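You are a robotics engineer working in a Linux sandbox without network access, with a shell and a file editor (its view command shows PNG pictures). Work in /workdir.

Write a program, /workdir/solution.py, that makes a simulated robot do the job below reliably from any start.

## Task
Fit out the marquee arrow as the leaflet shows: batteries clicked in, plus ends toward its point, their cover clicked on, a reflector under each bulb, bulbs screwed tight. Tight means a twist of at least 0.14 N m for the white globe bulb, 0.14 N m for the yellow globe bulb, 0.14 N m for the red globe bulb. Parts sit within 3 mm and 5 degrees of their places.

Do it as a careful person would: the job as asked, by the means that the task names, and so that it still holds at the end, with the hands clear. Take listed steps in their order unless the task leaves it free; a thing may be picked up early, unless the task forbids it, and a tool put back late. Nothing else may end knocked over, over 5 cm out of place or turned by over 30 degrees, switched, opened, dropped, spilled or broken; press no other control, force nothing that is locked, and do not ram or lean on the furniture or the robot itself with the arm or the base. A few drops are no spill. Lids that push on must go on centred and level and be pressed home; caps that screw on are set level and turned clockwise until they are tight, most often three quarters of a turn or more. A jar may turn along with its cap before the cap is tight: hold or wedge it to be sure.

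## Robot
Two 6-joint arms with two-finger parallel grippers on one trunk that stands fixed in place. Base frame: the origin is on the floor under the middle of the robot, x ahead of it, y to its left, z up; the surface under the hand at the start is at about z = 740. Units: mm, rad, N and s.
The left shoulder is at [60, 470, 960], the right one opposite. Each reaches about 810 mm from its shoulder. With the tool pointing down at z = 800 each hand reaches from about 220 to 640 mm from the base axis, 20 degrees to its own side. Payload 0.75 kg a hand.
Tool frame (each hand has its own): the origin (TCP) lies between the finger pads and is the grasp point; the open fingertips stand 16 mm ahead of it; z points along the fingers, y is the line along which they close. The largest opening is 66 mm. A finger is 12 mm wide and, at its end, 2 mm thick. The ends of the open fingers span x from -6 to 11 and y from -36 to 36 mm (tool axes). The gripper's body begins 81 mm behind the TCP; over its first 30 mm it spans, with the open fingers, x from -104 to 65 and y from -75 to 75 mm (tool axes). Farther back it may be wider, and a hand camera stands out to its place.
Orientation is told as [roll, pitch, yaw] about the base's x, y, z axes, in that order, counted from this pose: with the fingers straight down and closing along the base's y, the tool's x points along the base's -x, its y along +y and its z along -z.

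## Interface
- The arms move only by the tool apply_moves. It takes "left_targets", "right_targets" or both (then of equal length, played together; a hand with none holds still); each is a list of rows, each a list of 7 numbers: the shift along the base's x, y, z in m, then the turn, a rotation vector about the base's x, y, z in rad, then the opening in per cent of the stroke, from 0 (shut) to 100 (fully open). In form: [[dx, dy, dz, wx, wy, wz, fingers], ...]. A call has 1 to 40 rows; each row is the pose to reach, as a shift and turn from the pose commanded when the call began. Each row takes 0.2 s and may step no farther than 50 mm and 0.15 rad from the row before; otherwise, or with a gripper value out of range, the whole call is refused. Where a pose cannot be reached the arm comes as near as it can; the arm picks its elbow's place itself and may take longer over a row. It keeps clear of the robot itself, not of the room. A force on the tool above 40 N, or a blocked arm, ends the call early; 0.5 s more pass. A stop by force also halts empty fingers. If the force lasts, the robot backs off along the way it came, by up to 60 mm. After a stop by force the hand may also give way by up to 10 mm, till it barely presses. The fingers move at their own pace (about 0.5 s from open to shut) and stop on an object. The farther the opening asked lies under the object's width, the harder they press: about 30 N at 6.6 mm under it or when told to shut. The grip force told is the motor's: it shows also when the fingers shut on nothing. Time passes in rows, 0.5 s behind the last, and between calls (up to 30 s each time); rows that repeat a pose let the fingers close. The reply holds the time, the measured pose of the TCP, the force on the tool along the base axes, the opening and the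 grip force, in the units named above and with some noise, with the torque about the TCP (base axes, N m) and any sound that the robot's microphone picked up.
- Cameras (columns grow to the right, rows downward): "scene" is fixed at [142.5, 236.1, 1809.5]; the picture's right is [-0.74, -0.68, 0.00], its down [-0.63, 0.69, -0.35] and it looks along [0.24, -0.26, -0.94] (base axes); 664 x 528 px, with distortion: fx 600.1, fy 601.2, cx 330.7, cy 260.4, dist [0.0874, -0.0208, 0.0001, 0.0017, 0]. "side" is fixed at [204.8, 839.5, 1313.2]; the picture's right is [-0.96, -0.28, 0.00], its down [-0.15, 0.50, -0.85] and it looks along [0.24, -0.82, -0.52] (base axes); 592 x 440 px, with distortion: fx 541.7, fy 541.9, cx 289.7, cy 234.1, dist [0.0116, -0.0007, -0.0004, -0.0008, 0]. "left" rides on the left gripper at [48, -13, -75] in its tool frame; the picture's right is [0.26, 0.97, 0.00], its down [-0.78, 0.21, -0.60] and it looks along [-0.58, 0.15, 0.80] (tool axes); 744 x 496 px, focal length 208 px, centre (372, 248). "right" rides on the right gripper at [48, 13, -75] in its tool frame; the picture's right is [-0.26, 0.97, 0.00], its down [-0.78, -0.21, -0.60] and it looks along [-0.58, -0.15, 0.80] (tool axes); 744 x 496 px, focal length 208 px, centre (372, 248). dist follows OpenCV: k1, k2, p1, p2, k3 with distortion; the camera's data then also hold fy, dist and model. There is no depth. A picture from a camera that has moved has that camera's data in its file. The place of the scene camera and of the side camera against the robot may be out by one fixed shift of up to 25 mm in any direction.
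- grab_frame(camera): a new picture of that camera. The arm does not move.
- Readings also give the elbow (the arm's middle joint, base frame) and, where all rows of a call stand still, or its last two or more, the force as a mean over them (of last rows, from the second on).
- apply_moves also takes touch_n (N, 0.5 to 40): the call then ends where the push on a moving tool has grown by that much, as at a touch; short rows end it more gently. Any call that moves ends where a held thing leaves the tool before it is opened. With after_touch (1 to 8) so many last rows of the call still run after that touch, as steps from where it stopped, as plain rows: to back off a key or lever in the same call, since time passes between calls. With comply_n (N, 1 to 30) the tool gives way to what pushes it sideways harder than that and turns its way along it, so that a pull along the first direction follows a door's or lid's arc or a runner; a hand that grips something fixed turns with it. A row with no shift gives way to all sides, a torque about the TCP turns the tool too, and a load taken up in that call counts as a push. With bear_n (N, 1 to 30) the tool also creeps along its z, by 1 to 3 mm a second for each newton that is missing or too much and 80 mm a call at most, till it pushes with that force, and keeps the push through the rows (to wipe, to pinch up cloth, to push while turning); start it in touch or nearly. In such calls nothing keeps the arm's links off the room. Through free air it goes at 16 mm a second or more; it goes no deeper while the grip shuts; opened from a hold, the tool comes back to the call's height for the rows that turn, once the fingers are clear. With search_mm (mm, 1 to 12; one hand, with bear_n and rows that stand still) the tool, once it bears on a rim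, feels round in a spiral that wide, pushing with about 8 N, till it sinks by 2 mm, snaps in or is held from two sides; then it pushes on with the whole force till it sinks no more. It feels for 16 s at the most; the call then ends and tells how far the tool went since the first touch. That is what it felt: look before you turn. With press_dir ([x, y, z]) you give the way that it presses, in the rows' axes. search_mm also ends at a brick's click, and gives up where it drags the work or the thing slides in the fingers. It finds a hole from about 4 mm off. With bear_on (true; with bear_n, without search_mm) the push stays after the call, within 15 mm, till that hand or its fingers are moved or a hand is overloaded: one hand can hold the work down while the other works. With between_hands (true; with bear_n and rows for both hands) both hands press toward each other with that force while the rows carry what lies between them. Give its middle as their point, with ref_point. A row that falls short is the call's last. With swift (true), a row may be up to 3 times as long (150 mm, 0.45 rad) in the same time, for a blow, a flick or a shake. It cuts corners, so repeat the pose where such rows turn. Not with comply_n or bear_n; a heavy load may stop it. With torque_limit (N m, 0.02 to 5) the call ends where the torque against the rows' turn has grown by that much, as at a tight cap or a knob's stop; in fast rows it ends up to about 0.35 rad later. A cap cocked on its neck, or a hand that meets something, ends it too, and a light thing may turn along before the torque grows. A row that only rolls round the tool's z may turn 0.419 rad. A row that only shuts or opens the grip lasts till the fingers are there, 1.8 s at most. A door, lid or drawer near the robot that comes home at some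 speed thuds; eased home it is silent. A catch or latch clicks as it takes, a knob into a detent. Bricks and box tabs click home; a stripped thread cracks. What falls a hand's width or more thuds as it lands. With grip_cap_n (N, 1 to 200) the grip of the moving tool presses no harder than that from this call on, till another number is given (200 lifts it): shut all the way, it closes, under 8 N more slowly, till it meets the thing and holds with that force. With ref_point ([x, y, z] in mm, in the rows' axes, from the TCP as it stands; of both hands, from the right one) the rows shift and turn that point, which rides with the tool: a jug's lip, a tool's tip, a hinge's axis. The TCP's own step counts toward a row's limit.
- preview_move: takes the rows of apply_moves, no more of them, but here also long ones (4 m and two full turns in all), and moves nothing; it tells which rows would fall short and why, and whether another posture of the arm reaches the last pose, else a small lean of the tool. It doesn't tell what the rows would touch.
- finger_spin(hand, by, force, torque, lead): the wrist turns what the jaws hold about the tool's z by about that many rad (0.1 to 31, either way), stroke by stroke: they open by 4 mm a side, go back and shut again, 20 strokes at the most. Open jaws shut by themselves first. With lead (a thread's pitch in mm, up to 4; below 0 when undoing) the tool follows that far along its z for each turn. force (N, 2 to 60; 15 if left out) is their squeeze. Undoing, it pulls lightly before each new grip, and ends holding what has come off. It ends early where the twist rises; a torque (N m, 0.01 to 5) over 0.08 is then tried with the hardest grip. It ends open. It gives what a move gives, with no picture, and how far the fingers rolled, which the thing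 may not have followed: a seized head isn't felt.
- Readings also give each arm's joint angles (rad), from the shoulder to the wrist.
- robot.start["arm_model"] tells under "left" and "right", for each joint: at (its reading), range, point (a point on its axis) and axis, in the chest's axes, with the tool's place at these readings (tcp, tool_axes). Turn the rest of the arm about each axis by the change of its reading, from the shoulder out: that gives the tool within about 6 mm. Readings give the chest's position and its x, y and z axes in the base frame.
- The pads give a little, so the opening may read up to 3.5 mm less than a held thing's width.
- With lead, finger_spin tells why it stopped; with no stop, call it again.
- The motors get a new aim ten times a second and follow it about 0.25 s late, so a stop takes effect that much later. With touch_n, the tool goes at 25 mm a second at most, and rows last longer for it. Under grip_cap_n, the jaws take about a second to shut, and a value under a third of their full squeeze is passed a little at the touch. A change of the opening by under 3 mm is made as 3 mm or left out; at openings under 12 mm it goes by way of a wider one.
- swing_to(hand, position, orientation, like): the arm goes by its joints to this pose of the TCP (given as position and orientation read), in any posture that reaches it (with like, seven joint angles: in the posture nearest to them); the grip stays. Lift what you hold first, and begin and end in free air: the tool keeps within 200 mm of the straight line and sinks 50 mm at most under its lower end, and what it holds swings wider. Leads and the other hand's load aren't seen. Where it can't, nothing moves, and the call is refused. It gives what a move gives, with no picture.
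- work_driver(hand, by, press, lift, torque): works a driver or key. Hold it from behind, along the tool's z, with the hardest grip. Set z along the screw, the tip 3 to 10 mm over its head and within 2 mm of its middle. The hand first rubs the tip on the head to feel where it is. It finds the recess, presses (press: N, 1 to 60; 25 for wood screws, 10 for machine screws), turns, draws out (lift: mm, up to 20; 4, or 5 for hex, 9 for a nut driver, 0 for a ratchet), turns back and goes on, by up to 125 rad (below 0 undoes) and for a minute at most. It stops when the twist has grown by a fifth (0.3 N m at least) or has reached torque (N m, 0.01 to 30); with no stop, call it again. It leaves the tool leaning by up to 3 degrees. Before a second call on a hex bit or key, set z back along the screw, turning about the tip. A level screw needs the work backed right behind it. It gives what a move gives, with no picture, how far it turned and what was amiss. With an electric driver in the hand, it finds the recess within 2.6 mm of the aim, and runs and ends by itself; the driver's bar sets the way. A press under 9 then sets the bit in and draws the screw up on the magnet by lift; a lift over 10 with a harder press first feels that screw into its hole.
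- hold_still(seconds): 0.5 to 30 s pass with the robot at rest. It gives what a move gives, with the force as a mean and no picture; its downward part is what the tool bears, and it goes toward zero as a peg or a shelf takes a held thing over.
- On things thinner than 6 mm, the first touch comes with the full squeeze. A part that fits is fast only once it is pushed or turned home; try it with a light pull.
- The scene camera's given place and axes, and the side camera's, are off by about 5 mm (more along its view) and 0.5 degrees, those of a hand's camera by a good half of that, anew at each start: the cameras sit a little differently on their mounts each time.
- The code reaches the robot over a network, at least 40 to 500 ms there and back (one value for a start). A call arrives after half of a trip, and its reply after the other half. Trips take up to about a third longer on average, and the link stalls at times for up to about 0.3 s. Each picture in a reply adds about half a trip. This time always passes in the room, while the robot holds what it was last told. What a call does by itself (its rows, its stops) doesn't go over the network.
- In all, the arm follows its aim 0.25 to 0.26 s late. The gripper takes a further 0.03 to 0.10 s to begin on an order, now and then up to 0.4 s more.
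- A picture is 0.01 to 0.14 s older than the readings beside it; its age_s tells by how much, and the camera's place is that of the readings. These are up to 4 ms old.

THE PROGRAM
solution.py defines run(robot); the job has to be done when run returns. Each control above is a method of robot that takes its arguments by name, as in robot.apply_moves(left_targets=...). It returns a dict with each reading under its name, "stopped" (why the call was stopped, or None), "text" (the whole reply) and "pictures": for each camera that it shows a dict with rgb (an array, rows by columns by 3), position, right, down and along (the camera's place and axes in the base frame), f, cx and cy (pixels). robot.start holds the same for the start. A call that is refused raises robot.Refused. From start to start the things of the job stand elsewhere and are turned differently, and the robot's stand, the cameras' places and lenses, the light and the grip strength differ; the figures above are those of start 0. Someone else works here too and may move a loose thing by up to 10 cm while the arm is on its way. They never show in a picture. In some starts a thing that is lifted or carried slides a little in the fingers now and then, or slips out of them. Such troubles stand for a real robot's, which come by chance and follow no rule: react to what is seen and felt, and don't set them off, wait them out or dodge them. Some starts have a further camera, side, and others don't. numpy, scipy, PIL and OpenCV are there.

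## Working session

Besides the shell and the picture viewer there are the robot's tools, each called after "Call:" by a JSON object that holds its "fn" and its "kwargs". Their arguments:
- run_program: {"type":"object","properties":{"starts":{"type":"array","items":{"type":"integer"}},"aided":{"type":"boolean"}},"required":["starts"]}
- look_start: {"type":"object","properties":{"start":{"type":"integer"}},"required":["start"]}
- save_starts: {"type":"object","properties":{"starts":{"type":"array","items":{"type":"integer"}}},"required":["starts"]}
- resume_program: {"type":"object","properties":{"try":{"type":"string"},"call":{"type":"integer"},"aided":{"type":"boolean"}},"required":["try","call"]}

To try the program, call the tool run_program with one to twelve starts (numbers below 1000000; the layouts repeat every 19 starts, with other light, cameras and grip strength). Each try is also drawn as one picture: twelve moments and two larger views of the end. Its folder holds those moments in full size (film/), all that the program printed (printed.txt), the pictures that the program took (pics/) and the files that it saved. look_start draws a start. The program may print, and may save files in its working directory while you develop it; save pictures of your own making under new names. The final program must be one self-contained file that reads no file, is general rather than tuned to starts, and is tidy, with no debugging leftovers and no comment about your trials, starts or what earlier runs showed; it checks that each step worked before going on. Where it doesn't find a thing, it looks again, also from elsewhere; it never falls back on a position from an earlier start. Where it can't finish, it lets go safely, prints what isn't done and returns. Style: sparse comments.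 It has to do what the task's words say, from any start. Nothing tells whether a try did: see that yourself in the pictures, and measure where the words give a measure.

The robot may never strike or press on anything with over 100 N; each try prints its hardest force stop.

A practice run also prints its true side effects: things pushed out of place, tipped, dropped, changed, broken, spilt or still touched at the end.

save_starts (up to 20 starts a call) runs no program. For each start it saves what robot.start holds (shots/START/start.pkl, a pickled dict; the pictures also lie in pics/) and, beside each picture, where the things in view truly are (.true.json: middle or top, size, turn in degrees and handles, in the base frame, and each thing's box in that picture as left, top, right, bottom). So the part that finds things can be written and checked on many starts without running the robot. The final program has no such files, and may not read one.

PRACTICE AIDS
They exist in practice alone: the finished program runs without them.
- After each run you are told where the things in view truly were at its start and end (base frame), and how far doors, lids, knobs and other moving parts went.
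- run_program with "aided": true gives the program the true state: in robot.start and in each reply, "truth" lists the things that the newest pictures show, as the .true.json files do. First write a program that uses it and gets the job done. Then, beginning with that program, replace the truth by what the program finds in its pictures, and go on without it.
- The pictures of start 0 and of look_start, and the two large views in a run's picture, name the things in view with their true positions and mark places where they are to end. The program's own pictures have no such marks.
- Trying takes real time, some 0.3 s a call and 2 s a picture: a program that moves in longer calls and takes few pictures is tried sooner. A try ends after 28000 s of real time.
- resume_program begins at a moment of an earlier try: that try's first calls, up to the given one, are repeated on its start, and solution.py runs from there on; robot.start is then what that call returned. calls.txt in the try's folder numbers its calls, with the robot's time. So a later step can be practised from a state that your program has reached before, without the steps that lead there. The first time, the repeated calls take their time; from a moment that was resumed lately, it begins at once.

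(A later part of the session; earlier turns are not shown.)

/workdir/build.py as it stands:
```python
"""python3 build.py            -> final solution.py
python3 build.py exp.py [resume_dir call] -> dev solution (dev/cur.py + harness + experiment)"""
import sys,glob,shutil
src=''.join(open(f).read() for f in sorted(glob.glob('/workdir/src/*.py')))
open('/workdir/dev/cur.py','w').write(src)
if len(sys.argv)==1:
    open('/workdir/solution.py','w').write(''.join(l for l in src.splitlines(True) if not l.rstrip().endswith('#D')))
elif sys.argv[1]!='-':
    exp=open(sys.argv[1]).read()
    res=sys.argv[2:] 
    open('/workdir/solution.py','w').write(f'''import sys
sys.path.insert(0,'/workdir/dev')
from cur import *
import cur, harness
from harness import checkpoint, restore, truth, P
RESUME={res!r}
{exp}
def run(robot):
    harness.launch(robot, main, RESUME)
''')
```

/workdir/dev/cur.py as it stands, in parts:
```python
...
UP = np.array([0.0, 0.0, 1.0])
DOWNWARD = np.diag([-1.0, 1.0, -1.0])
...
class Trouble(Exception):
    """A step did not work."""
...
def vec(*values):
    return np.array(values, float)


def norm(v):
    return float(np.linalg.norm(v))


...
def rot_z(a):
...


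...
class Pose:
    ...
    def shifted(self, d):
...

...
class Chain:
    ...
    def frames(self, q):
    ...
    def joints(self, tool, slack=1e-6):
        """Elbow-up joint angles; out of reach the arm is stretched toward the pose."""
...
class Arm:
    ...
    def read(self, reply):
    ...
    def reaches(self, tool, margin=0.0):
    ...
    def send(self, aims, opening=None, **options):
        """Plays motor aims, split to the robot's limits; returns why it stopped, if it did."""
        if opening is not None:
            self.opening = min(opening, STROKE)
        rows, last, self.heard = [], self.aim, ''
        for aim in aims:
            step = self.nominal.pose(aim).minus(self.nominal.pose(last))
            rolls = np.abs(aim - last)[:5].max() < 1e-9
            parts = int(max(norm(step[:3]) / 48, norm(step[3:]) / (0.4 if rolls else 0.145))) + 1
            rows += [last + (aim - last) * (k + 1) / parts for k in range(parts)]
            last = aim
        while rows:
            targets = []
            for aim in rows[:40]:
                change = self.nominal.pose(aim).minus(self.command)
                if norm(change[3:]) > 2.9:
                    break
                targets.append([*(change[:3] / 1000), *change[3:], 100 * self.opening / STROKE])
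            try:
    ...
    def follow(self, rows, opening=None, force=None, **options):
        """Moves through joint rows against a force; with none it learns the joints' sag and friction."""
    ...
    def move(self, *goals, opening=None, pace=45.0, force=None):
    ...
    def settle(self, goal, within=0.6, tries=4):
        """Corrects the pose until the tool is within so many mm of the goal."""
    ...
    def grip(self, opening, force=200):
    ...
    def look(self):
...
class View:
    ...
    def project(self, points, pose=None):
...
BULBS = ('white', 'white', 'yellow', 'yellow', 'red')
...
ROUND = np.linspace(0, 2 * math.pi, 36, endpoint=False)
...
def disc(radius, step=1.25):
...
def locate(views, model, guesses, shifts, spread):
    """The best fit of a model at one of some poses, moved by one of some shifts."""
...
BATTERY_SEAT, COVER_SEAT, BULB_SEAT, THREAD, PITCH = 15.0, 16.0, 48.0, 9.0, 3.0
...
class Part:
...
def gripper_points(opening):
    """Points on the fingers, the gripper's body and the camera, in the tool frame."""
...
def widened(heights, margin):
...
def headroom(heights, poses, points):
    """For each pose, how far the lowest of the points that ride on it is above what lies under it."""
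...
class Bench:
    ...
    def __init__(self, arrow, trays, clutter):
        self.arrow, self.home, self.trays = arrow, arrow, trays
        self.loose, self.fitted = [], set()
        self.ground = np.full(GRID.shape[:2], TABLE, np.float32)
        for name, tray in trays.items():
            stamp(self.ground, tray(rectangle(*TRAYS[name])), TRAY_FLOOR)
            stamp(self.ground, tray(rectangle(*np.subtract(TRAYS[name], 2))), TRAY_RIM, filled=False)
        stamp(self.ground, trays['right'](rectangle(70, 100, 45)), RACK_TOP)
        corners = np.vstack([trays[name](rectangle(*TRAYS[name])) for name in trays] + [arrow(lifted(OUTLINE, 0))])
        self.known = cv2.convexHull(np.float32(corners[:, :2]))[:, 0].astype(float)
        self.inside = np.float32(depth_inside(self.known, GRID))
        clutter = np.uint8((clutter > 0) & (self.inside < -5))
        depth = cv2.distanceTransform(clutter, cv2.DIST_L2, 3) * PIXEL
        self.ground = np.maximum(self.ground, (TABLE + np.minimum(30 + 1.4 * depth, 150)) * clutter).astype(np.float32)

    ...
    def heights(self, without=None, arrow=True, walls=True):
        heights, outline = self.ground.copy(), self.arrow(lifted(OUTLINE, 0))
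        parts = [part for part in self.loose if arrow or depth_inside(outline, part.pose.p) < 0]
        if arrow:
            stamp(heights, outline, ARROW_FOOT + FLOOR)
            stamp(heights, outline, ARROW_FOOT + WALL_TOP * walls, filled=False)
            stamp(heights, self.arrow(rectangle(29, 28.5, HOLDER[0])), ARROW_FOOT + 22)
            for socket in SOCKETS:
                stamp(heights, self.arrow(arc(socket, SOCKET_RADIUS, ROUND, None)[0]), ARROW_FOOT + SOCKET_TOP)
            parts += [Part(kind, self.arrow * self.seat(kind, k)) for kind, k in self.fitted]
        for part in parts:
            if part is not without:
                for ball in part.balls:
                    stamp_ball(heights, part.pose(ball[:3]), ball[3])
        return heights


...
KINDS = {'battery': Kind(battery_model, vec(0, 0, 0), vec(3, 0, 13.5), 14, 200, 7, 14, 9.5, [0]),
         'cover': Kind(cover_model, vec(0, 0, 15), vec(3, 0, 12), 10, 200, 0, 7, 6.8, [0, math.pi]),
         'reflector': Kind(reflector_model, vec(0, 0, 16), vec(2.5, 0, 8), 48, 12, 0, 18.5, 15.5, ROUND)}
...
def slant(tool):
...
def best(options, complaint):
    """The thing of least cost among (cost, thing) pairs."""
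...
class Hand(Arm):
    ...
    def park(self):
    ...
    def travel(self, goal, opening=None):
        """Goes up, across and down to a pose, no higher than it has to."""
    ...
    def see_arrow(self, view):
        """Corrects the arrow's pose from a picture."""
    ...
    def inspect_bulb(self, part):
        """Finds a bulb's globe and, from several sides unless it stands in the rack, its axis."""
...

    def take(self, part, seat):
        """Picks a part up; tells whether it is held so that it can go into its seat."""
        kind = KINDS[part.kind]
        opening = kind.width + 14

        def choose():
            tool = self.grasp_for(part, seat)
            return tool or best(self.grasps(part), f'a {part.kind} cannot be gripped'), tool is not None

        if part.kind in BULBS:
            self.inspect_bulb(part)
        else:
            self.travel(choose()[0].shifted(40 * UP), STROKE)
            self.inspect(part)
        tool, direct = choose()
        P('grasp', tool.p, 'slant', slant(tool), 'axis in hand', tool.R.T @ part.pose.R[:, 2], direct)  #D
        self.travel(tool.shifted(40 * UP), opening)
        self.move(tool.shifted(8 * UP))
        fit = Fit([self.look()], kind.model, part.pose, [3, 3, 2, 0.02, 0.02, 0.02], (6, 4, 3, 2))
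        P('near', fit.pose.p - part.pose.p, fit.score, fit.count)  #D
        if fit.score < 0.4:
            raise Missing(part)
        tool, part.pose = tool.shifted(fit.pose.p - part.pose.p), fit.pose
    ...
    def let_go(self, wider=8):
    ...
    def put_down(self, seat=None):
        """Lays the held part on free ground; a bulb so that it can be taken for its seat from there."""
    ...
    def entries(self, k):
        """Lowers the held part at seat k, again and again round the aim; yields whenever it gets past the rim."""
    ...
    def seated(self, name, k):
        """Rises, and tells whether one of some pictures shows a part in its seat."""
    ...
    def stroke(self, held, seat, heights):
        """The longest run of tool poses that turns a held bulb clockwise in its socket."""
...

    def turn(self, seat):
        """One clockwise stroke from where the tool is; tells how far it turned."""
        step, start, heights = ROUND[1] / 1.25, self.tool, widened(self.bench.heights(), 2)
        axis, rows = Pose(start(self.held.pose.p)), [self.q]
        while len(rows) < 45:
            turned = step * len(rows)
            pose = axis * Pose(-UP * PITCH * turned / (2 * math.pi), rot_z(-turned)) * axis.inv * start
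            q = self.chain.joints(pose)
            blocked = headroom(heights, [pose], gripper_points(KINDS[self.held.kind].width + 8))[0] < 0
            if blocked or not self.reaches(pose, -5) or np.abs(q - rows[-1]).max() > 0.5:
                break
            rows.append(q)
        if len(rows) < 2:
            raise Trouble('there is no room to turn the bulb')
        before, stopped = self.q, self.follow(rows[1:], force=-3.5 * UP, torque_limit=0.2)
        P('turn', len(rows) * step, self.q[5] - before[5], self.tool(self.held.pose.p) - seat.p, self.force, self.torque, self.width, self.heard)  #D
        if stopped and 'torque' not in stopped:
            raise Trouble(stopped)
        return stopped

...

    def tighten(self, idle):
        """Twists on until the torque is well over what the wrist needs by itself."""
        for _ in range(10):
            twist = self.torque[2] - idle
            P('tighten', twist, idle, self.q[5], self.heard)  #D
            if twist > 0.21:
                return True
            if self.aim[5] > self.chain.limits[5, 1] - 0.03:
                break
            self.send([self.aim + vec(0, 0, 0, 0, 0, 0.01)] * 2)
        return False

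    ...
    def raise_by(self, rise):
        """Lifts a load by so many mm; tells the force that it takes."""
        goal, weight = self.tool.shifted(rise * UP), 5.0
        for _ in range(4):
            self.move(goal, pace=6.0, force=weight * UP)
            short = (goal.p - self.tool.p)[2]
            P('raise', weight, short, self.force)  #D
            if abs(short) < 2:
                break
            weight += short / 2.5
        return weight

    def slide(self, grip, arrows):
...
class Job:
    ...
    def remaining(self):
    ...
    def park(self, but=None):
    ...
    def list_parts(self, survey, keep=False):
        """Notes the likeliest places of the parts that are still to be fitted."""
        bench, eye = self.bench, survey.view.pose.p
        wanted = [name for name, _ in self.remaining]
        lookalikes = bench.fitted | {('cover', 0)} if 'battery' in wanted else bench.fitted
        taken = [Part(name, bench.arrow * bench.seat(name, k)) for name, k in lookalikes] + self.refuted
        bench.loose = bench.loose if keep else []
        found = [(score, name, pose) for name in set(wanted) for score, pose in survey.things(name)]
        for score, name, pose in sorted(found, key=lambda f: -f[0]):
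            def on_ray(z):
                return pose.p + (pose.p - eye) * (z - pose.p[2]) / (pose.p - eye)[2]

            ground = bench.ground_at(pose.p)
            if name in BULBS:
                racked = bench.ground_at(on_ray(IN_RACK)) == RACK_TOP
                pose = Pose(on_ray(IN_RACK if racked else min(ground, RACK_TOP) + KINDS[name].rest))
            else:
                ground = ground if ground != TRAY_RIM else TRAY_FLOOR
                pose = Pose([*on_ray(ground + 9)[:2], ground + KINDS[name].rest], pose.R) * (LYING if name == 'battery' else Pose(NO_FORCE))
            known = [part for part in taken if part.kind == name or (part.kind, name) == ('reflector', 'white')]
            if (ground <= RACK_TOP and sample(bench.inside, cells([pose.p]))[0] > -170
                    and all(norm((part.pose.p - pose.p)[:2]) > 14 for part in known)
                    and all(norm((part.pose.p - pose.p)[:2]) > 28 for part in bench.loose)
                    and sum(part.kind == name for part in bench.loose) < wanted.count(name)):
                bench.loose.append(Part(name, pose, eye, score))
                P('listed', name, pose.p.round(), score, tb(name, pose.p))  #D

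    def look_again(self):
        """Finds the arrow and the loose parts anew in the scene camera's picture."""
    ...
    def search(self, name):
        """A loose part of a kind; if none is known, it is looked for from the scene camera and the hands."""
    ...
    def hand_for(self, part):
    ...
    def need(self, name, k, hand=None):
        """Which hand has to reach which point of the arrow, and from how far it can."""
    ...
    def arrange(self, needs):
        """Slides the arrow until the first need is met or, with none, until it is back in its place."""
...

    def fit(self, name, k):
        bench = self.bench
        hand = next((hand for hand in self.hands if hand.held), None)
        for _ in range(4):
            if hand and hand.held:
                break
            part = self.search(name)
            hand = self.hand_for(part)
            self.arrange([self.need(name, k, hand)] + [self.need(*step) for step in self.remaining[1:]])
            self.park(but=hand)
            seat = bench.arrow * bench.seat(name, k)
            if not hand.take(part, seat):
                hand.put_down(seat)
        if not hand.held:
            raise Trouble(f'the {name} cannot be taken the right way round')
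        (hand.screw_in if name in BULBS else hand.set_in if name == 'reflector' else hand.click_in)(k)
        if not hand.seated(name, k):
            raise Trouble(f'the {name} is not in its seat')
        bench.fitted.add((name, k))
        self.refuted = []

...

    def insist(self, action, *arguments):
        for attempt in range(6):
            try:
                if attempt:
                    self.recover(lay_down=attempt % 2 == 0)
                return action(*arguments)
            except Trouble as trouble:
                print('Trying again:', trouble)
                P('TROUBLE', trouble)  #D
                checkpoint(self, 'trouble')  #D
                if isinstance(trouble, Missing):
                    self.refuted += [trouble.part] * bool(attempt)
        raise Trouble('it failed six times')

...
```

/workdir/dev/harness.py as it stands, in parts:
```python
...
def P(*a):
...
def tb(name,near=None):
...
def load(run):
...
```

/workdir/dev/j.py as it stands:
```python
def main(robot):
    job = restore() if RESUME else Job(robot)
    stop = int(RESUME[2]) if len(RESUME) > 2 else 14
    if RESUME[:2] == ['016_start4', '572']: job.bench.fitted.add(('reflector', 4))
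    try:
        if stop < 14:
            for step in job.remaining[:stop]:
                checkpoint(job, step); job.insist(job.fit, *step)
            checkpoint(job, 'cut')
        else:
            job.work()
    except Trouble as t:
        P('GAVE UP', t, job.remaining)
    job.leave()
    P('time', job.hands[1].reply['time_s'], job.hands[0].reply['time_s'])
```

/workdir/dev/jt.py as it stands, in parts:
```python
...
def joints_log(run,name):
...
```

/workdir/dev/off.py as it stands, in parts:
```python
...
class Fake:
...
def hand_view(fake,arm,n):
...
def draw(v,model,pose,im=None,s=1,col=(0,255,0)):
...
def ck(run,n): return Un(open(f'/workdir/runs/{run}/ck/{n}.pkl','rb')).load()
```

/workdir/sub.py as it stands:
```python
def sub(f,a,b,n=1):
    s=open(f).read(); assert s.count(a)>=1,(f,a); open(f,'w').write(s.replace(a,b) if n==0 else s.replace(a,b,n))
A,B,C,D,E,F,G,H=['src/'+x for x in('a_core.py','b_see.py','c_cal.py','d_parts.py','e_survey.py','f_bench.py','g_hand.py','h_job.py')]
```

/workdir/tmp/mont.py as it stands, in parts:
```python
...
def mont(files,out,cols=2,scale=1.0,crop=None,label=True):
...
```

View /workdir/runs/022_start4/film.png

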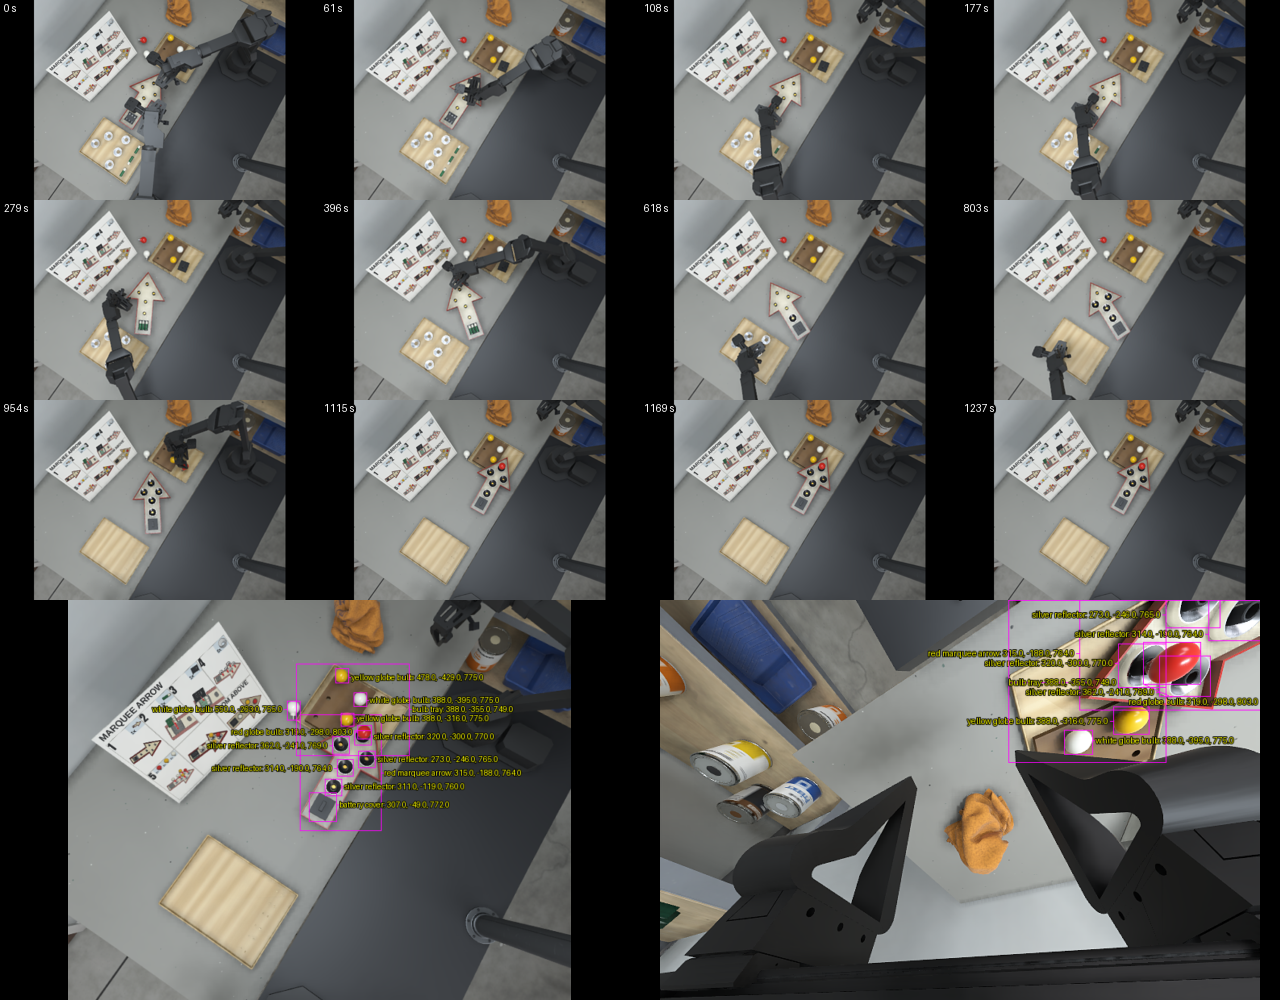

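```bash
cd /workdir; python3 - <<'X'
from sub import *
sub(A,"""            rolls = np.abs(aim - last)[:5].max() < 1e-9
            parts = int(max(norm(step[:3]) / 48, norm(step[3:]) / (0.4 if rolls else 0.145))) + 1
""","""            rolls = np.abs(aim - last)[:5].max() < 1e-9
            turn = abs(aim - last)[5] / 0.4 if rolls else norm(step[3:]) / 0.145
            parts = int(max(norm(step[:3]) / 48, turn)) + 1
""")
s=open(G).read()
a=s.index("    def turn(self, seat):");b=s.index("    def tighten(")
s=s[:a]+'''    def turn(self):
        """One clockwise stroke from where the tool is; tells whether a rising twist ended it."""
        step, start, heights = ROUND[1] / 1.25, self.tool, widened(self.bench.heights(), 2)
        axis, rows = Pose(start(self.held.pose.p)), [self.q]
        while len(rows) < 45:
            turned = step * len(rows)
            pose = axis * Pose(-UP * PITCH * turned / (2 * math.pi), rot_z(-turned)) * axis.inv * start
            q = self.chain.joints(pose)
            blocked = headroom(heights, [pose], gripper_points(KINDS[self.held.kind].width + 8))[0] < 0
            if blocked or not self.reaches(pose, -5) or np.abs(q - rows[-1]).max() > 0.5:
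                break
            rows.append(q)
        if len(rows) < 2:
            raise Trouble('there is no room to turn the bulb')
        stopped = self.follow(rows[1:], force=-3.5 * UP, torque_limit=0.2)
        P('turn', len(rows) * step, self.q[5] - rows[0][5], self.tool(self.held.pose.p) - axis.p, self.force, self.torque, self.width, self.heard)  #D
        if stopped and 'torque' not in stopped:
            raise Trouble(stopped)
        return bool(stopped)

    def regrip(self, name, k, squeeze):
        """Takes a bulb that stands in its socket from above, at a stroke's start; tells how high it stands."""
        bench, kind = self.bench, KINDS[name]
        run = self.stroke(Part(name, Pose(kind.pad, DOWNWARD)), bench.arrow * bench.seat(name, k), bench.heights())
        tool = best([(0, pose) for pose in run[:1]], 'the socket is out of reach').shifted(6 * UP)
        if slant(self.tool) > 0.04 or norm(self.tool.p - tool.p) > 9:
            self.move(self.tool.shifted(40 * UP))
            self.travel(tool.shifted(40 * UP), kind.width + 14)
            self.move(tool)
        else:
            self.follow([np.r_[self.q[:5], self.chain.joints(tool)[5]]])
        view = self.look()
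        seat = self.see_arrow(view) * bench.seat(name, k)
        fit = locate([view], globe_model, [seat.shifted(z * UP) for z in range(0, 13, 2)], disc(2), [2, 2, 2, 0.01, 0.01, 0.01])
        P('regrip', fit.pose.p - seat.p, fit.score, fit.count, tb(name, seat.p))  #D
        if fit.score < 0.5:
            bench.begun = None
            raise Trouble('the bulb is not in its socket')
        centre = vec(*seat.p[:2], fit.pose.p[2])
        self.settle(tool.shifted(centre - tool(kind.pad)), 0.8, 3)
        self.grip(0, squeeze)
        self.held = Part(name, self.tool.inv * Pose(centre))
        return centre[2] - seat.p[2]

    def start_thread(self, k):
        next(self.entries(k))
        self.bench.begun = self.held.kind, k
        try:
            self.turn()
        finally:
            self.let_go(16)

    def screw_home(self, name, k):
        """Turns a bulb that stands in its socket, stroke by stroke, until it is down and tight."""
        squeeze, idle = KINDS[name].squeeze, [0.1]
        for _ in range(9):
            height, start = self.regrip(name, k, squeeze), self.q[5]
            try:
                resists = self.turn() or self.torque[2] > 0.22
                height -= (self.q[5] - start) * PITCH / (2 * math.pi)
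                if not resists:
                    idle.append(self.torque[2])
                elif height < 2 and self.tighten(np.median(idle)):
                    return
                squeeze += 4 * (height < -1 and squeeze < 25)
            finally:
                self.let_go(16)
        raise Trouble('the bulb does not get tight')

'''+s[b:]
open(G,'w').write(s)
sub(G,"""            self.inspect_bulb(part)
        else:""","""            self.inspect_bulb(part)
            if norm((part.pose.p - seat.p)[:2]) < 6:
                self.bench.begun = step
                raise Trouble('the bulb stands in its socket')
        else:""")
sub(G,'''    def take(self, part, seat):
        """Picks a part up; tells whether it is held so that it can go into its seat."""
        kind = KINDS[part.kind]
''','''    def take(self, part, k):
        """Picks a part up; tells whether it is held so that it can go into seat k."""
        kind, seat = KINDS[part.kind], self.bench.arrow * self.bench.seat(part.kind, k)
''')
sub(G,"self.bench.begun = step","self.bench.begun = part.kind, k")
sub(G,'''        """Lifts a load by so many mm; tells the force that it takes."""
        goal, weight = self.tool.shifted(rise * UP), 5.0
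        for _ in range(4):
            self.move(goal, pace=6.0, force=weight * UP)
            short = (goal.p - self.tool.p)[2]
            P('raise', weight, short, self.force)  #D
            if abs(short) < 2:
                break
            weight += short / 2.5
        return weight
''','''        """Lifts a load by about so many mm; tells the force that it takes."""
        start = self.tool
        for weight in (8, 9.5, 11):
            self.move(start.shifted(rise * UP), pace=6.0, force=weight * UP)
            P('raise', weight, (self.tool.p - start.p)[2], self.force)  #D
            if (self.tool.p - start.p)[2] > rise / 3:
                break
        return weight
''')
sub(F,"self.loose, self.fitted = [], set()","self.loose, self.fitted, self.begun = [], set(), None")
s=open(H).read()
a=s.index("    def fit(self, name, k):");b=s.index("    def insist(")
s=s[:a]+'''    def needs(self, hand=None):
        return [self.need(*self.remaining[0], hand)] + [self.need(*step) for step in self.remaining[1:]]

    def fetch(self, name, k):
        """The hand that holds a part for a seat, the right way round."""
        for _ in range(4):
            part = self.search(name)
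            hand = self.hand_for(part)
            self.arrange(self.needs(hand))
            self.park(but=hand)
            if hand.take(part, k):
                return hand
            hand.put_down(self.bench.arrow * self.bench.seat(name, k))
        raise Trouble(f'the {name} cannot be taken the right way round')

    def fit(self, name, k):
        bench = self.bench
        if bench.begun:
            hand = self.hands[1]
            self.arrange(self.needs())
        else:
            hand = next((hand for hand in self.hands if hand.held), None) or self.fetch(name, k)
            (hand.start_thread if name in BULBS else hand.set_in if name == 'reflector' else hand.click_in)(k)
        if bench.begun:
            hand.screw_home(name, k)
        if not hand.seated(name, k):
            raise Trouble(f'the {name} is not in its seat')
        bench.fitted.add((name, k))
        bench.begun, self.refuted = None, []

    def recover(self, lay_down):
        """Gets the hands clear after a step went wrong, and looks at the table again."""
        for hand in self.hands:
            if hand.held and abs(hand.width - KINDS[hand.held.kind].width + 1.5) > 3.5:
                hand.held = None
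            if hand.tool.p[2] < 900:
                hand.move(hand.tool.shifted(30 * UP))
            if hand.held and lay_down:
                hand.put_down()
        self.look_again()

'''+s[b:]
open(H,'w').write(s)
sub(H,"""        wanted = [name for name, _ in self.remaining]
        lookalikes = bench.fitted | {('cover', 0)} if 'battery' in wanted else bench.fitted
""","""        busy = bool(bench.begun) or any(hand.held for hand in self.hands)
        wanted = [name for name, _ in self.remaining[busy:]]
        lookalikes = list(bench.fitted) + [('cover', 0)] * ('battery' in wanted) + [bench.begun] * bool(bench.begun)
""")
sub(F,"""for kind, k in self.fitted]
        for part in parts:""","""for kind, k in self.fitted]
        for part in parts:""")
s=open('dev/j.py').read()
s=s.replace("    try:\n","    if job.bench and not hasattr(job.bench,'begun'): job.bench.begun=None\n    try:\n",1)
open('dev/j.py','w').write(s)
X
python3 build.py dev/j.py 016_start4 572
```

```text
(no output)
```

Call:
{"fn": "resume_program", "kwargs": {"try": "016_start4", "call": 572, "aided": true}}

```text
start 4: the program ran to its end; ended at 1127 s after 126 calls; force stops 0; side effects: none; picture: runs/023_start4/film.png
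truly, at the start (base frame, mm): red marquee arrow middle [413.0, -20.0, 752.0], turned -90.0 degrees; silver reflector middle [366.0, 392.0, 752.0], turned 90.0 degrees; silver reflector middle [365.0, 314.0, 752.0], turned 90.0 degrees; silver reflector middle [365.0, 236.0, 752.0], turned 90.0 degrees; silver reflector middle [498.0, 343.0, 752.0], turned -150.0 degrees; silver reflector middle [460.0, 271.0, 752.0], turned 90.0 degrees; green battery middle [281.0, 384.0, 751.0], turned -90.0 degrees; green battery middle [280.0, 314.0, 751.0], turned 90.0 degrees; green battery middle [280.0, 244.0, 751.0], turned -90.0 degrees; battery cover middle [317.0, -327.0, 754.0], turned -80.0 degrees; white globe bulb middle [388.0, -395.0, 775.0], turned 90.0 degrees; white globe bulb middle [550.0, -263.0, 755.0], turned 94.0 degrees; yellow globe bulb middle [478.0, -429.0, 775.0], turned 90.0 degrees; yellow globe bulb middle [388.0, -315.0, 775.0], turned 90.0 degrees; red globe bulb middle [627.0, -331.0, 762.0], turned 160.0 degrees; bulb tray middle [388.0, -355.0, 749.0], turned -90.0 degrees
truly, at the end (base frame, mm): red marquee arrow middle [360.0, -31.0, 752.0], turned -54.0 degrees; silver reflector middle [321.0, 24.0, 753.0], turned 66.0 degrees; silver reflector middle [361.0, -34.0, 753.0], turned 23.0 degrees; silver reflector middle [430.0, -50.0, 753.0], turned 116.0 degrees; silver reflector middle [426.0, -121.0, 753.0], turned -20.0 degrees; silver reflector middle [357.0, -102.0, 753.0], turned 25.0 degrees; green battery middle [294.0, 91.0, 756.0], turned -55.0 degrees; battery cover middle [279.0, 80.0, 769.0], turned 126.0 degrees; white globe bulb middle [388.0, -395.0, 775.0], turned 90.0 degrees; white globe bulb middle [550.0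, -263.0, 755.0], turned 94.0 degrees; yellow globe bulb middle [478.0, -429.0, 775.0], turned 90.0 degrees; yellow globe bulb middle [388.0, -315.0, 775.0], turned 90.0 degrees; red globe bulb middle [304.0, -309.0, 759.0], turned -95.0 degrees; bulb tray middle [388.0, -355.0, 749.0], turned -90.0 degrees; orange t-shirt middle [547.0, -640.0, 775.0], its own corners (two of the hem, then the upper outer ends) [[466.0, -635.0, 742.0], [542.0, -617.0, 741.0], [563.0, -738.0, 741.0], [486.0, -567.0, 743.0]], the middle of its top edge [639.0, -693.0, 742.0], 17% lying open; reflector tray middle [389.0, 314.0, 746.0], turned -90.0 degrees
Trying again: the seat is out of reach
Trying again: the seat is out of reach
Trying again: the red is not where it was seen
Trying again: the red is not where it was seen
Trying again: the red is not where it was seen
Trying again: the red is not where it was seen
```

```bash
cd /workdir; W=200 ./trc 023_start4 | grep -v -E "listed (white|yellow)|scene arrow"
```

```text
[572] checkpoint ('red', 4)
[574] listed red [627. -332. 758.] 0.959 TRUE [627, -331, 762] y160 t112
[574] route [[372.37, 20.32, -0.43], [382.37, -19.68, -0.82], [372.37, -29.68, -0.95]] left (array([-1.8 , 45.55, 25.]), 2.0000888986069337e-06) 12 12
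[576] arrow [0.5 0.58 -0.09 0.06 1.68 -7.29] 0.697 108
[580] pinch 2.8 [-0.04 0.41 -0.09] TRUE [363, 21, 752] y-25 t0 | [739, -53, 873] y-99 t0
[581] raise 8 2.71 [-0.4 -0.5 -13.2]
[582] slid 8 [-2.36 -2.56 7.32 -0. -0. 0.] [-10.4 14.3 -4.9] [0.06 -0.24 0.18] 3.2
[590] globe [632.98 -336.01 756.83] from [5.9 -3.92 -1.67] 0.778 28 TRUE [627, -331, 762] y160 t112
[592] globe [632.26 -335.87 757.87] from [-0.72 0.14 1.04] 0.736 53 TRUE [627, -331, 762] y160 t112
[592] axis [-0.65 -0.61 -0.46] 117.2 22.6
[592] grasp [631.75 -336.2 763.19] slant 0.15 axis in hand [0.94 -0.21 0.28] False
[596] near [0.19 0.26 -0.74] 0.804 41
[600] gripped 37 15.3 [-0.27 -0.67 -0.93]
[602] held [-1.57 -0.11 4.] [0.95 -0.2 0.26] moved [-0.88 -0.56 -0.17 -4.19 23.33 18.46] 0.756 31 False
[602] put down [322.95 -326.93 767.08] 0.645 [0.02 -0.93 0.36] 6 0.429
[609] globe [322.74 -327.07 760.77] from [-1.26 0.93 -2.28] 0.889 32 TRUE [311, -319, 759] y160 t69
[612] globe [322.28 -327.25 761.71] from [-0.46 -0.18 0.93] 0.847 61 TRUE [311, -319, 759] y160 t69
[612] axis [-0.02 -0.94 0.35] 69.5 16.3
[612] grasp [322.33 -329.98 765.89] slant 0.58 axis in hand [-0.59 -0. -0.81] True
[615] near [0.65 -0.23 -1.28] 0.86 43
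[621] gripped 38.4 15 [2.8 -0.53 3.47]
[623] held [-1.2 -0.13 8.37] [-0.59 -0. -0.81] moved [0.29 2.77 0.21 -6.42 -4.44 4.71] 0.821 32 False
[625] held [-0.59 -0.06 7.71] [-0.57 -0.01 -0.82] moved [0.61 0.07 -0.65 -7.07 -25.47 4.87] 0.757 28 False
[625] arrow [0.36 0.08 0.09 -0.76 0.51 2.82] 0.731 95
[627] held [-0.6 -0.07 7.56] [-0.74 -0. -0.67] moved [-0.01 -0.01 -0.15 4.93 234.68 -3.81] 0.805 33 True
[627] arrow [0.41 0.29 0.14 -1.48 -1.13 -2.01] 0.764 107
[627] TROUBLE the seat is out of reach
[627] checkpoint trouble
[632] held [-0.51 0.09 6.72] [-0.74 0. -0.67] moved [0.09 0.16 -0.84 5.49 -1.09 -5.79] 0.829 34 False
[632] arrow [0.58 0.52 0.59 -1.09 -2.51 2.01] 0.718 135
[632] TROUBLE the seat is out of reach
[632] checkpoint trouble
[633] put down [325.47 -303.7 770.28] 0.3 [0.87 0.24 0.42] 9 0.229
[640] listed red [314. -303. 762.] 0.961 TRUE [301, -308, 759] y-95 t69
[642] globe [320.69 -304.85 759.22] from [6.82 -1.43 -3.28] 0.806 29 TRUE [301, -308, 759] y-95 t69
[645] globe [319.4 -305.1 761.32] from [-1.29 -0.25 2.1] 0.722 52 TRUE [301, -308, 759] y-95 t69
[645] axis [0.94 0.27 0.2] 78.3 12.7
[645] grasp [319.34 -305.11 766.28] slant 2e-06 axis in hand [-0.94 -0.23 -0.25] False
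[649] near [0.57 -0.26 0.37] 0.491 26
[655] gripped 36.3 15.4 [-0.43 -0.66 -0.58]
[657] held [-0.92 0.42 4.25] [-0.88 -0.25 -0.4] moved [-0.2 0.08 -0.17 -0.39 -155.42 7.38] 0.775 31 True
[657] put down [323.41 -304.82 768.25] 2e-06 [0.89 0.23 0.4] 9 0.0881
[664] globe [323.97 -305.57 758.05] from [-0.03 -1.57 -5.95] 0.75 27 TRUE [304, -309, 759] y-95 t69
[667] globe [323.24 -305.91 759.56] from [-0.73 -0.34 1.51] 0.472 34 TRUE [304, -309, 759] y-95 t69
[667] TROUBLE the red is not where it was seen
[667] checkpoint trouble
[675] listed red [395. -154. 758.] 0.665 TRUE [304, -309, 759] y-95 t69
[677] globe [379.12 -173.43 792.71] from [-15.67 -19.55 34.21] 0 0 TRUE [304, -309, 759] y-95 t69
[677] TROUBLE the red is not where it was seen
[677] checkpoint trouble
[685] listed red [465. -180. 758.] 0.644 TRUE [304, -309, 759] y-95 t69
[687] globe [449.99 -204.67 800.6] from [-15.46 -24.52 42.1] 0.176 6 TRUE [304, -309, 759] y-95 t69
[687] TROUBLE the red is not where it was seen
[687] checkpoint trouble
[695] listed red [415. -162. 758.] 0.628 TRUE [304, -309, 759] y-95 t69
[697] globe [398.06 -176.2 776.04] from [-16.93 -14.25 17.54] 0 0 TRUE [304, -309, 759] y-95 t69
[697] TROUBLE the red is not where it was seen
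[697] checkpoint trouble
[697] GAVE UP it failed six times [('red', 4), ('yellow', 3), ('yellow', 2), ('white', 1), ('white', 0)]
[698] time 1127.2 898.3
[698] end; real 291 s cpu 26 s
```

```bash
cd /workdir; cat > tmp/t_b.py <<'E'
from off import *
L=load('023_start4');F=Fake(L);ims=[]
J=ck('023_start4',667);h=J.hands[1]
for n,c in ((615,(322.3,-327.2,761.7)),(642,(319.4,-305.1,761.3)),(645,(319.4,-305.1,761.3)),(649,(319.4,-305.1,761.3)),(664,(323.2,-305.9,759.6)),(667,(323.2,-305.9,759.6))):
    v=hand_view(F,h,n)
    f=locate([v],globe_model,[Pose(vec(*c)+z*UP) for z in (-3,0,3)],disc(5),[4,4,4,.01,.01,.01]);print(n,f.pose.p,f.score,h.tool.p,h.tool.R[:,2],h.tool.R[:,0])
    uv=v.project(vec(*c)).astype(int)
    im=draw(v,globe_model,Pose(c),s=2)[max(0,2*uv[1]-200):2*uv[1]+200,2*uv[0]-220:2*uv[0]+220];ims.append(im)
mont(ims,'tmp/a.png',3)
for n in range(615,622):
    r=L[n]['r']
    if 'right_position' in r: h.read(r);print(n,h.tool.p,h.force,h.width)
print(J.bench.trays['right'].p,J.bench.trays['right'].yaw)
E
./py tmp/t_b.py
```

```text
615 [ 323.   -327.57  760.43] 0.8888888888888888 [ 321.65 -331.97  773.78] [ 0.    0.53 -0.85] [0.01 0.85 0.53]
642 [ 320.8  -304.82  759.01] 0.8333333333333334 [ 311.2  -308.91  827.21] [-0.01 -0.01 -1.  ] [-0.87 -0.5   0.01]
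645 [ 319.11 -305.22  761.03] 0.8888888888888888 [ 322.18 -303.08  820.64] [-0.64 -0.22 -0.74] [ 0.55  0.54 -0.63]
649 [ 320.15 -305.31  761.44] 0.7222222222222222 [ 318.3  -306.11  774.95] [-0. -0. -1.] [-0.87 -0.49  0.  ]
664 [ 324.04 -305.55  757.95] 0.8055555555555556 [ 323.91 -303.72  832.32] [-0.  0. -1.] [-0.87 -0.5   0.  ]
667 [ 322.09 -306.49  761.31] 0.8611111111111112 [ 325.35 -304.59  818.2 ] [-0.64 -0.22 -0.74] [ 0.54  0.55 -0.64]
616 [ 319.76 -331.77  763.29] [-4.2  0.3  1.7] 53.8
617 [ 321.07 -331.44  763.12] [-4.   0.1  2.6] 53.8
618 [ 324.88 -330.05  767.13] [-1.  -1.2 -3.3] 53.8
619 [ 320.24 -330.84  762.78] [-3.6 -0.8  1.9] 53.8
620 [ 324.74 -330.56  766.92] [-1.2  1.2 -3.9] 53.8
621 [ 325.78 -330.74  768.08] [-2.   0.2  0.4] 38.4
[ 396.66 -355.1   740.  ] 0.0012839750893167707
```

View /workdir/tmp/a.png

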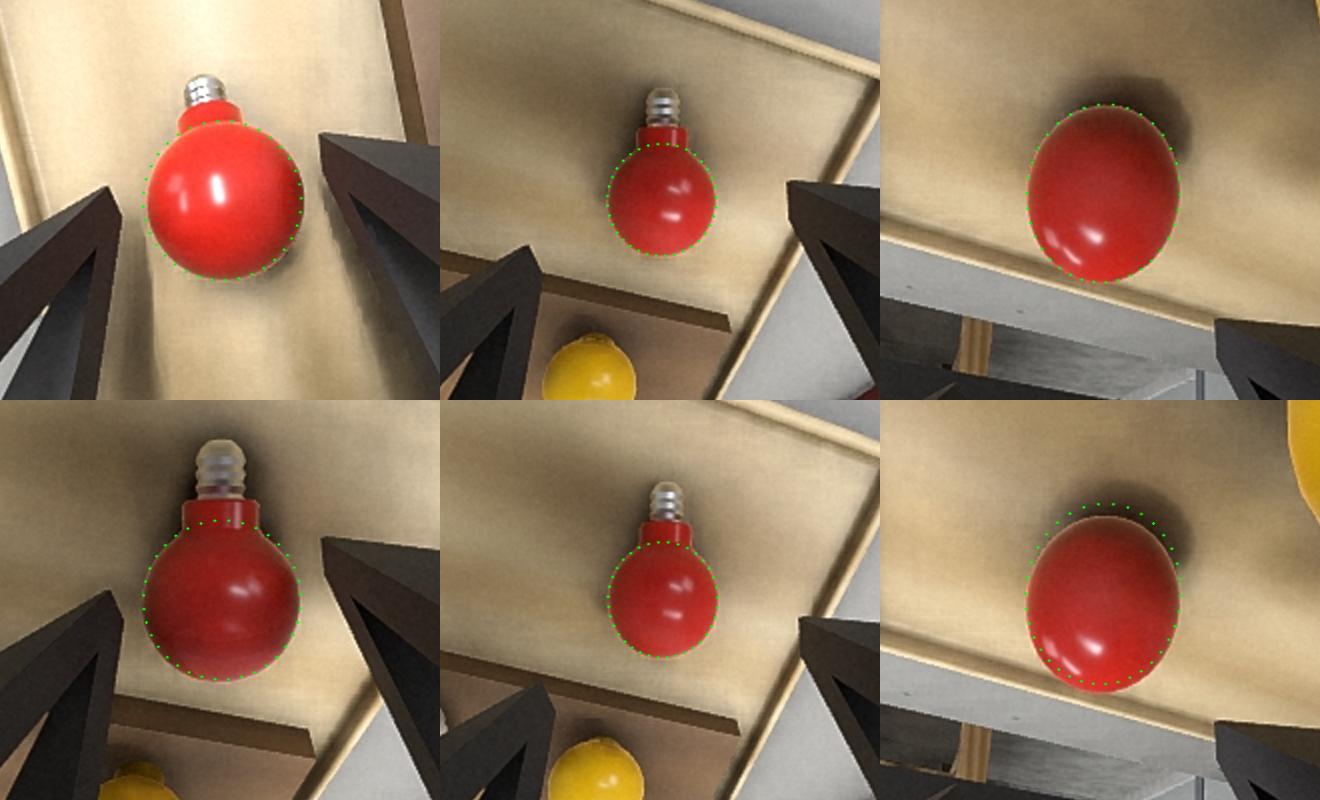

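```bash
cd /workdir; cat dev/jt.py
```

```text
from off import *
def joints_log(run,name):
    L=load(run);F=Fake(L);arm=Arm(F,name);cmd=arm.command;out=[];lost=False
    for n in sorted(L):
        e=L[n]
        if e['name']!='apply_moves' or name+'_targets' not in e['kw']: continue
        rows=np.array(e['kw'][name+'_targets']);aims=np.array([arm.nominal.joints(cmd.nudged(np.r_[r[:3]*1e3,r[3:6]])) for r in rows])
        cmd=cmd.nudged(np.r_[rows[-1,:3]*1e3,rows[-1,3:6]]);q0=arm.q;arm.read(e['r'])
        out.append(dict(n=n,aims=aims,q0=q0,q=arm.q,lost=lost,F=arm.force,p=arm.nominal.pose(arm.q).p,J=arm.nominal.jacobian(arm.q),t=e['r']['time_s'],w=arm.width))
        if e['r']['stopped']: cmd=arm.nominal.pose(arm.q);lost=True
    return out
if __name__=='__main__':
    import sys
    O=joints_log(sys.argv[1],sys.argv[2]);last=None
    for o in O:
        if int(sys.argv[3])<=o['n']<=int(sys.argv[4]):
            f=lambda v:' '.join('%6.1f'%x for x in v*1e3)
            print(o['n'],len(o['aims']),'daim',f(o['aims'][-1]-last),'| dq',f(o['q']-o['q0']),'| aim-q',f(o['aims'][-1]-o['q']))
        last=o['aims'][-1]
```

```bash
cd /workdir; ./py dev/jt.py 023_start4 right 613 621; cat > tmp/t_fr.py <<'E'
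from jt import *
rows={k:[] for k in range(6)}
import sys
for run,name in (('016_start4','left'),('016_start1','left'),('016_start4','right')):
    O=joints_log(run,name);D=[];ch=Arm(Fake(load(run)),name).nominal
    for a,o in zip(O,O[1:]):
        if o['lost']: break
        al=np.vstack([a['aims'][-1],o['aims']]);d=np.diff(al,axis=0);way=np.zeros(6)
        for r in d: way=np.where(np.abs(r)>1e-3,np.sign(r),way)
        moved=np.abs(o['q']-o['q0'])>1.5e-3
        if o['p'][2]>790 or o['w']>50:
            _,pts,ax=ch.frames(o['q']);r=lambda p:norm((p-ch.base.p)[:2])
            D.append((o['aims'][-1]-o['q'],way*moved,r(pts[2]),r(pts[3]),o['p']))
    print(run,name,len(D))
    for k in range(6):
        S=[d for d in D if d[1][k]]
        if len(S)<12: continue
        y=np.array([d[0][k] for d in S])*1e3;w=np.array([d[1][k] for d in S])
        g=np.array([(d[3]-d[2] if k==2 else d[3])/100 for d in S]);g0=g.mean();g-=g0
        X=np.c_[np.ones(len(S)),g,w,w*g];c=np.linalg.lstsq(X,y,rcond=None)[0];res=y-X@c
        print('  j',k,len(S),'g0 %.1f sd %.2f'%(g0,g.std()),'bias %.1f %+.1f/100mm  play %.1f %+.1f/100mm'%tuple(c),'res %.1f'%(1.48*np.median(np.abs(res))))
E
./py tmp/t_fr.py
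```

```text
613 22 daim -216.0 -373.8  645.7  682.7 -826.6 -2077.3 | dq -245.9 -377.4  660.2  788.1 -833.2 -2151.8 | aim-q    6.2   15.2  -25.0  -68.0   22.6  -45.0
614 3 daim   -2.1  128.8   -6.1  141.3  -64.9 -183.1 | dq    0.8  129.4    4.6  157.3  -63.5 -196.2 | aim-q    3.3   14.7  -35.7  -84.0   21.1  -31.8
616 3 daim   -4.0   40.9   -6.4   45.0   -6.6  -58.8 | dq   -3.2   43.3   -1.1   49.4   -5.6  -69.5 | aim-q    2.5   12.3  -41.1  -88.4   20.2  -21.2
617 2 daim   -0.3    1.0   -3.6    3.1    3.1   -2.2 | dq   -2.4    4.3   -4.5    3.2    4.6   -2.5 | aim-q    4.6    9.0  -40.1  -88.4   18.7  -20.9
618 2 daim   13.4  -30.9   -2.0    0.3    0.9    1.1 | dq    2.1  -12.6   -1.6    9.6   -0.3   -4.5 | aim-q   16.0   -9.3  -40.6  -97.8   19.9  -15.3
619 2 daim  -13.7   33.4    0.1   -7.6    2.3    9.5 | dq   -1.5   15.3    0.7  -11.4    4.2    8.7 | aim-q    3.7    8.8  -41.2  -94.0   18.0  -14.5
620 2 daim   -0.0  -31.3   -1.3    7.6   -1.2  -11.0 | dq   -0.5  -13.8   -3.1    2.5   -1.3   -2.0 | aim-q    4.2   -8.7  -39.4  -88.9   18.1  -23.5
621 2 daim    0.0    0.0    0.0    0.0    0.0    0.0 | dq   -3.4   -2.4   -0.5    3.1    3.6   -4.1 | aim-q    7.6   -6.3  -39.0  -92.0   14.5  -19.4
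016_start4 left 142
  j 0 70 g0 3.9 sd 1.13 bias 1.5 -0.3/100mm  play 5.8 -0.1/100mm res 1.8
  j 1 119 g0 4.0 sd 1.03 bias 1.3 -7.6/100mm  play 12.1 +4.3/100mm res 4.2
  j 2 113 g0 2.2 sd 0.43 bias 0.4 +0.0/100mm  play 6.3 +2.6/100mm res 5.4
  j 3 84 g0 4.0 sd 1.09 bias -0.0 -0.2/100mm  play 1.6 +0.7/100mm res 3.0
  j 4 127 g0 4.0 sd 1.05 bias -26.3 +4.3/100mm  play 1.8 -1.1/100mm res 4.1
  j 5 94 g0 4.1 sd 1.14 bias -1.9 -0.2/100mm  play 4.7 +0.2/100mm res 5.0
016_start1 left 22
  j 0 16 g0 4.0 sd 1.45 bias 1.8 -2.0/100mm  play 4.9 -0.6/100mm res 3.3
  j 1 21 g0 3.9 sd 1.44 bias -0.5 -12.7/100mm  play 10.3 +2.8/100mm res 5.8
  j 2 19 g0 2.3 sd 0.59 bias 8.9 +8.4/100mm  play 4.6 -0.4/100mm res 3.7
  j 3 18 g0 4.1 sd 1.41 bias 2.0 +0.1/100mm  play 5.4 +0.6/100mm res 7.2
  j 4 22 g0 3.9 sd 1.43 bias -31.1 +4.4/100mm  play 1.1 -1.8/100mm res 8.5
  j 5 18 g0 3.9 sd 1.45 bias -4.2 -1.1/100mm  play 11.3 +1.3/100mm res 8.4
016_start4 right 89
  j 0 46 g0 5.1 sd 1.26 bias -0.2 +1.4/100mm  play 6.0 -0.8/100mm res 1.9
  j 1 67 g0 5.3 sd 1.12 bias -17.7 -6.6/100mm  play 14.8 +2.1/100mm res 4.3
  j 2 73 g0 2.7 sd 0.44 bias 9.0 +18.7/100mm  play 1.1 +15.2/100mm res 5.7
  j 3 62 g0 5.2 sd 1.16 bias 3.1 +2.0/100mm  play 4.2 +0.5/100mm res 3.9
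  j 4 72 g0 5.3 sd 1.09 bias -25.6 +1.8/100mm  play 0.5 -1.2/100mm res 5.4
  j 5 61 g0 5.2 sd 1.16 bias -0.1 -1.2/100mm  play 5.7 -0.6/100mm res 4.7
```

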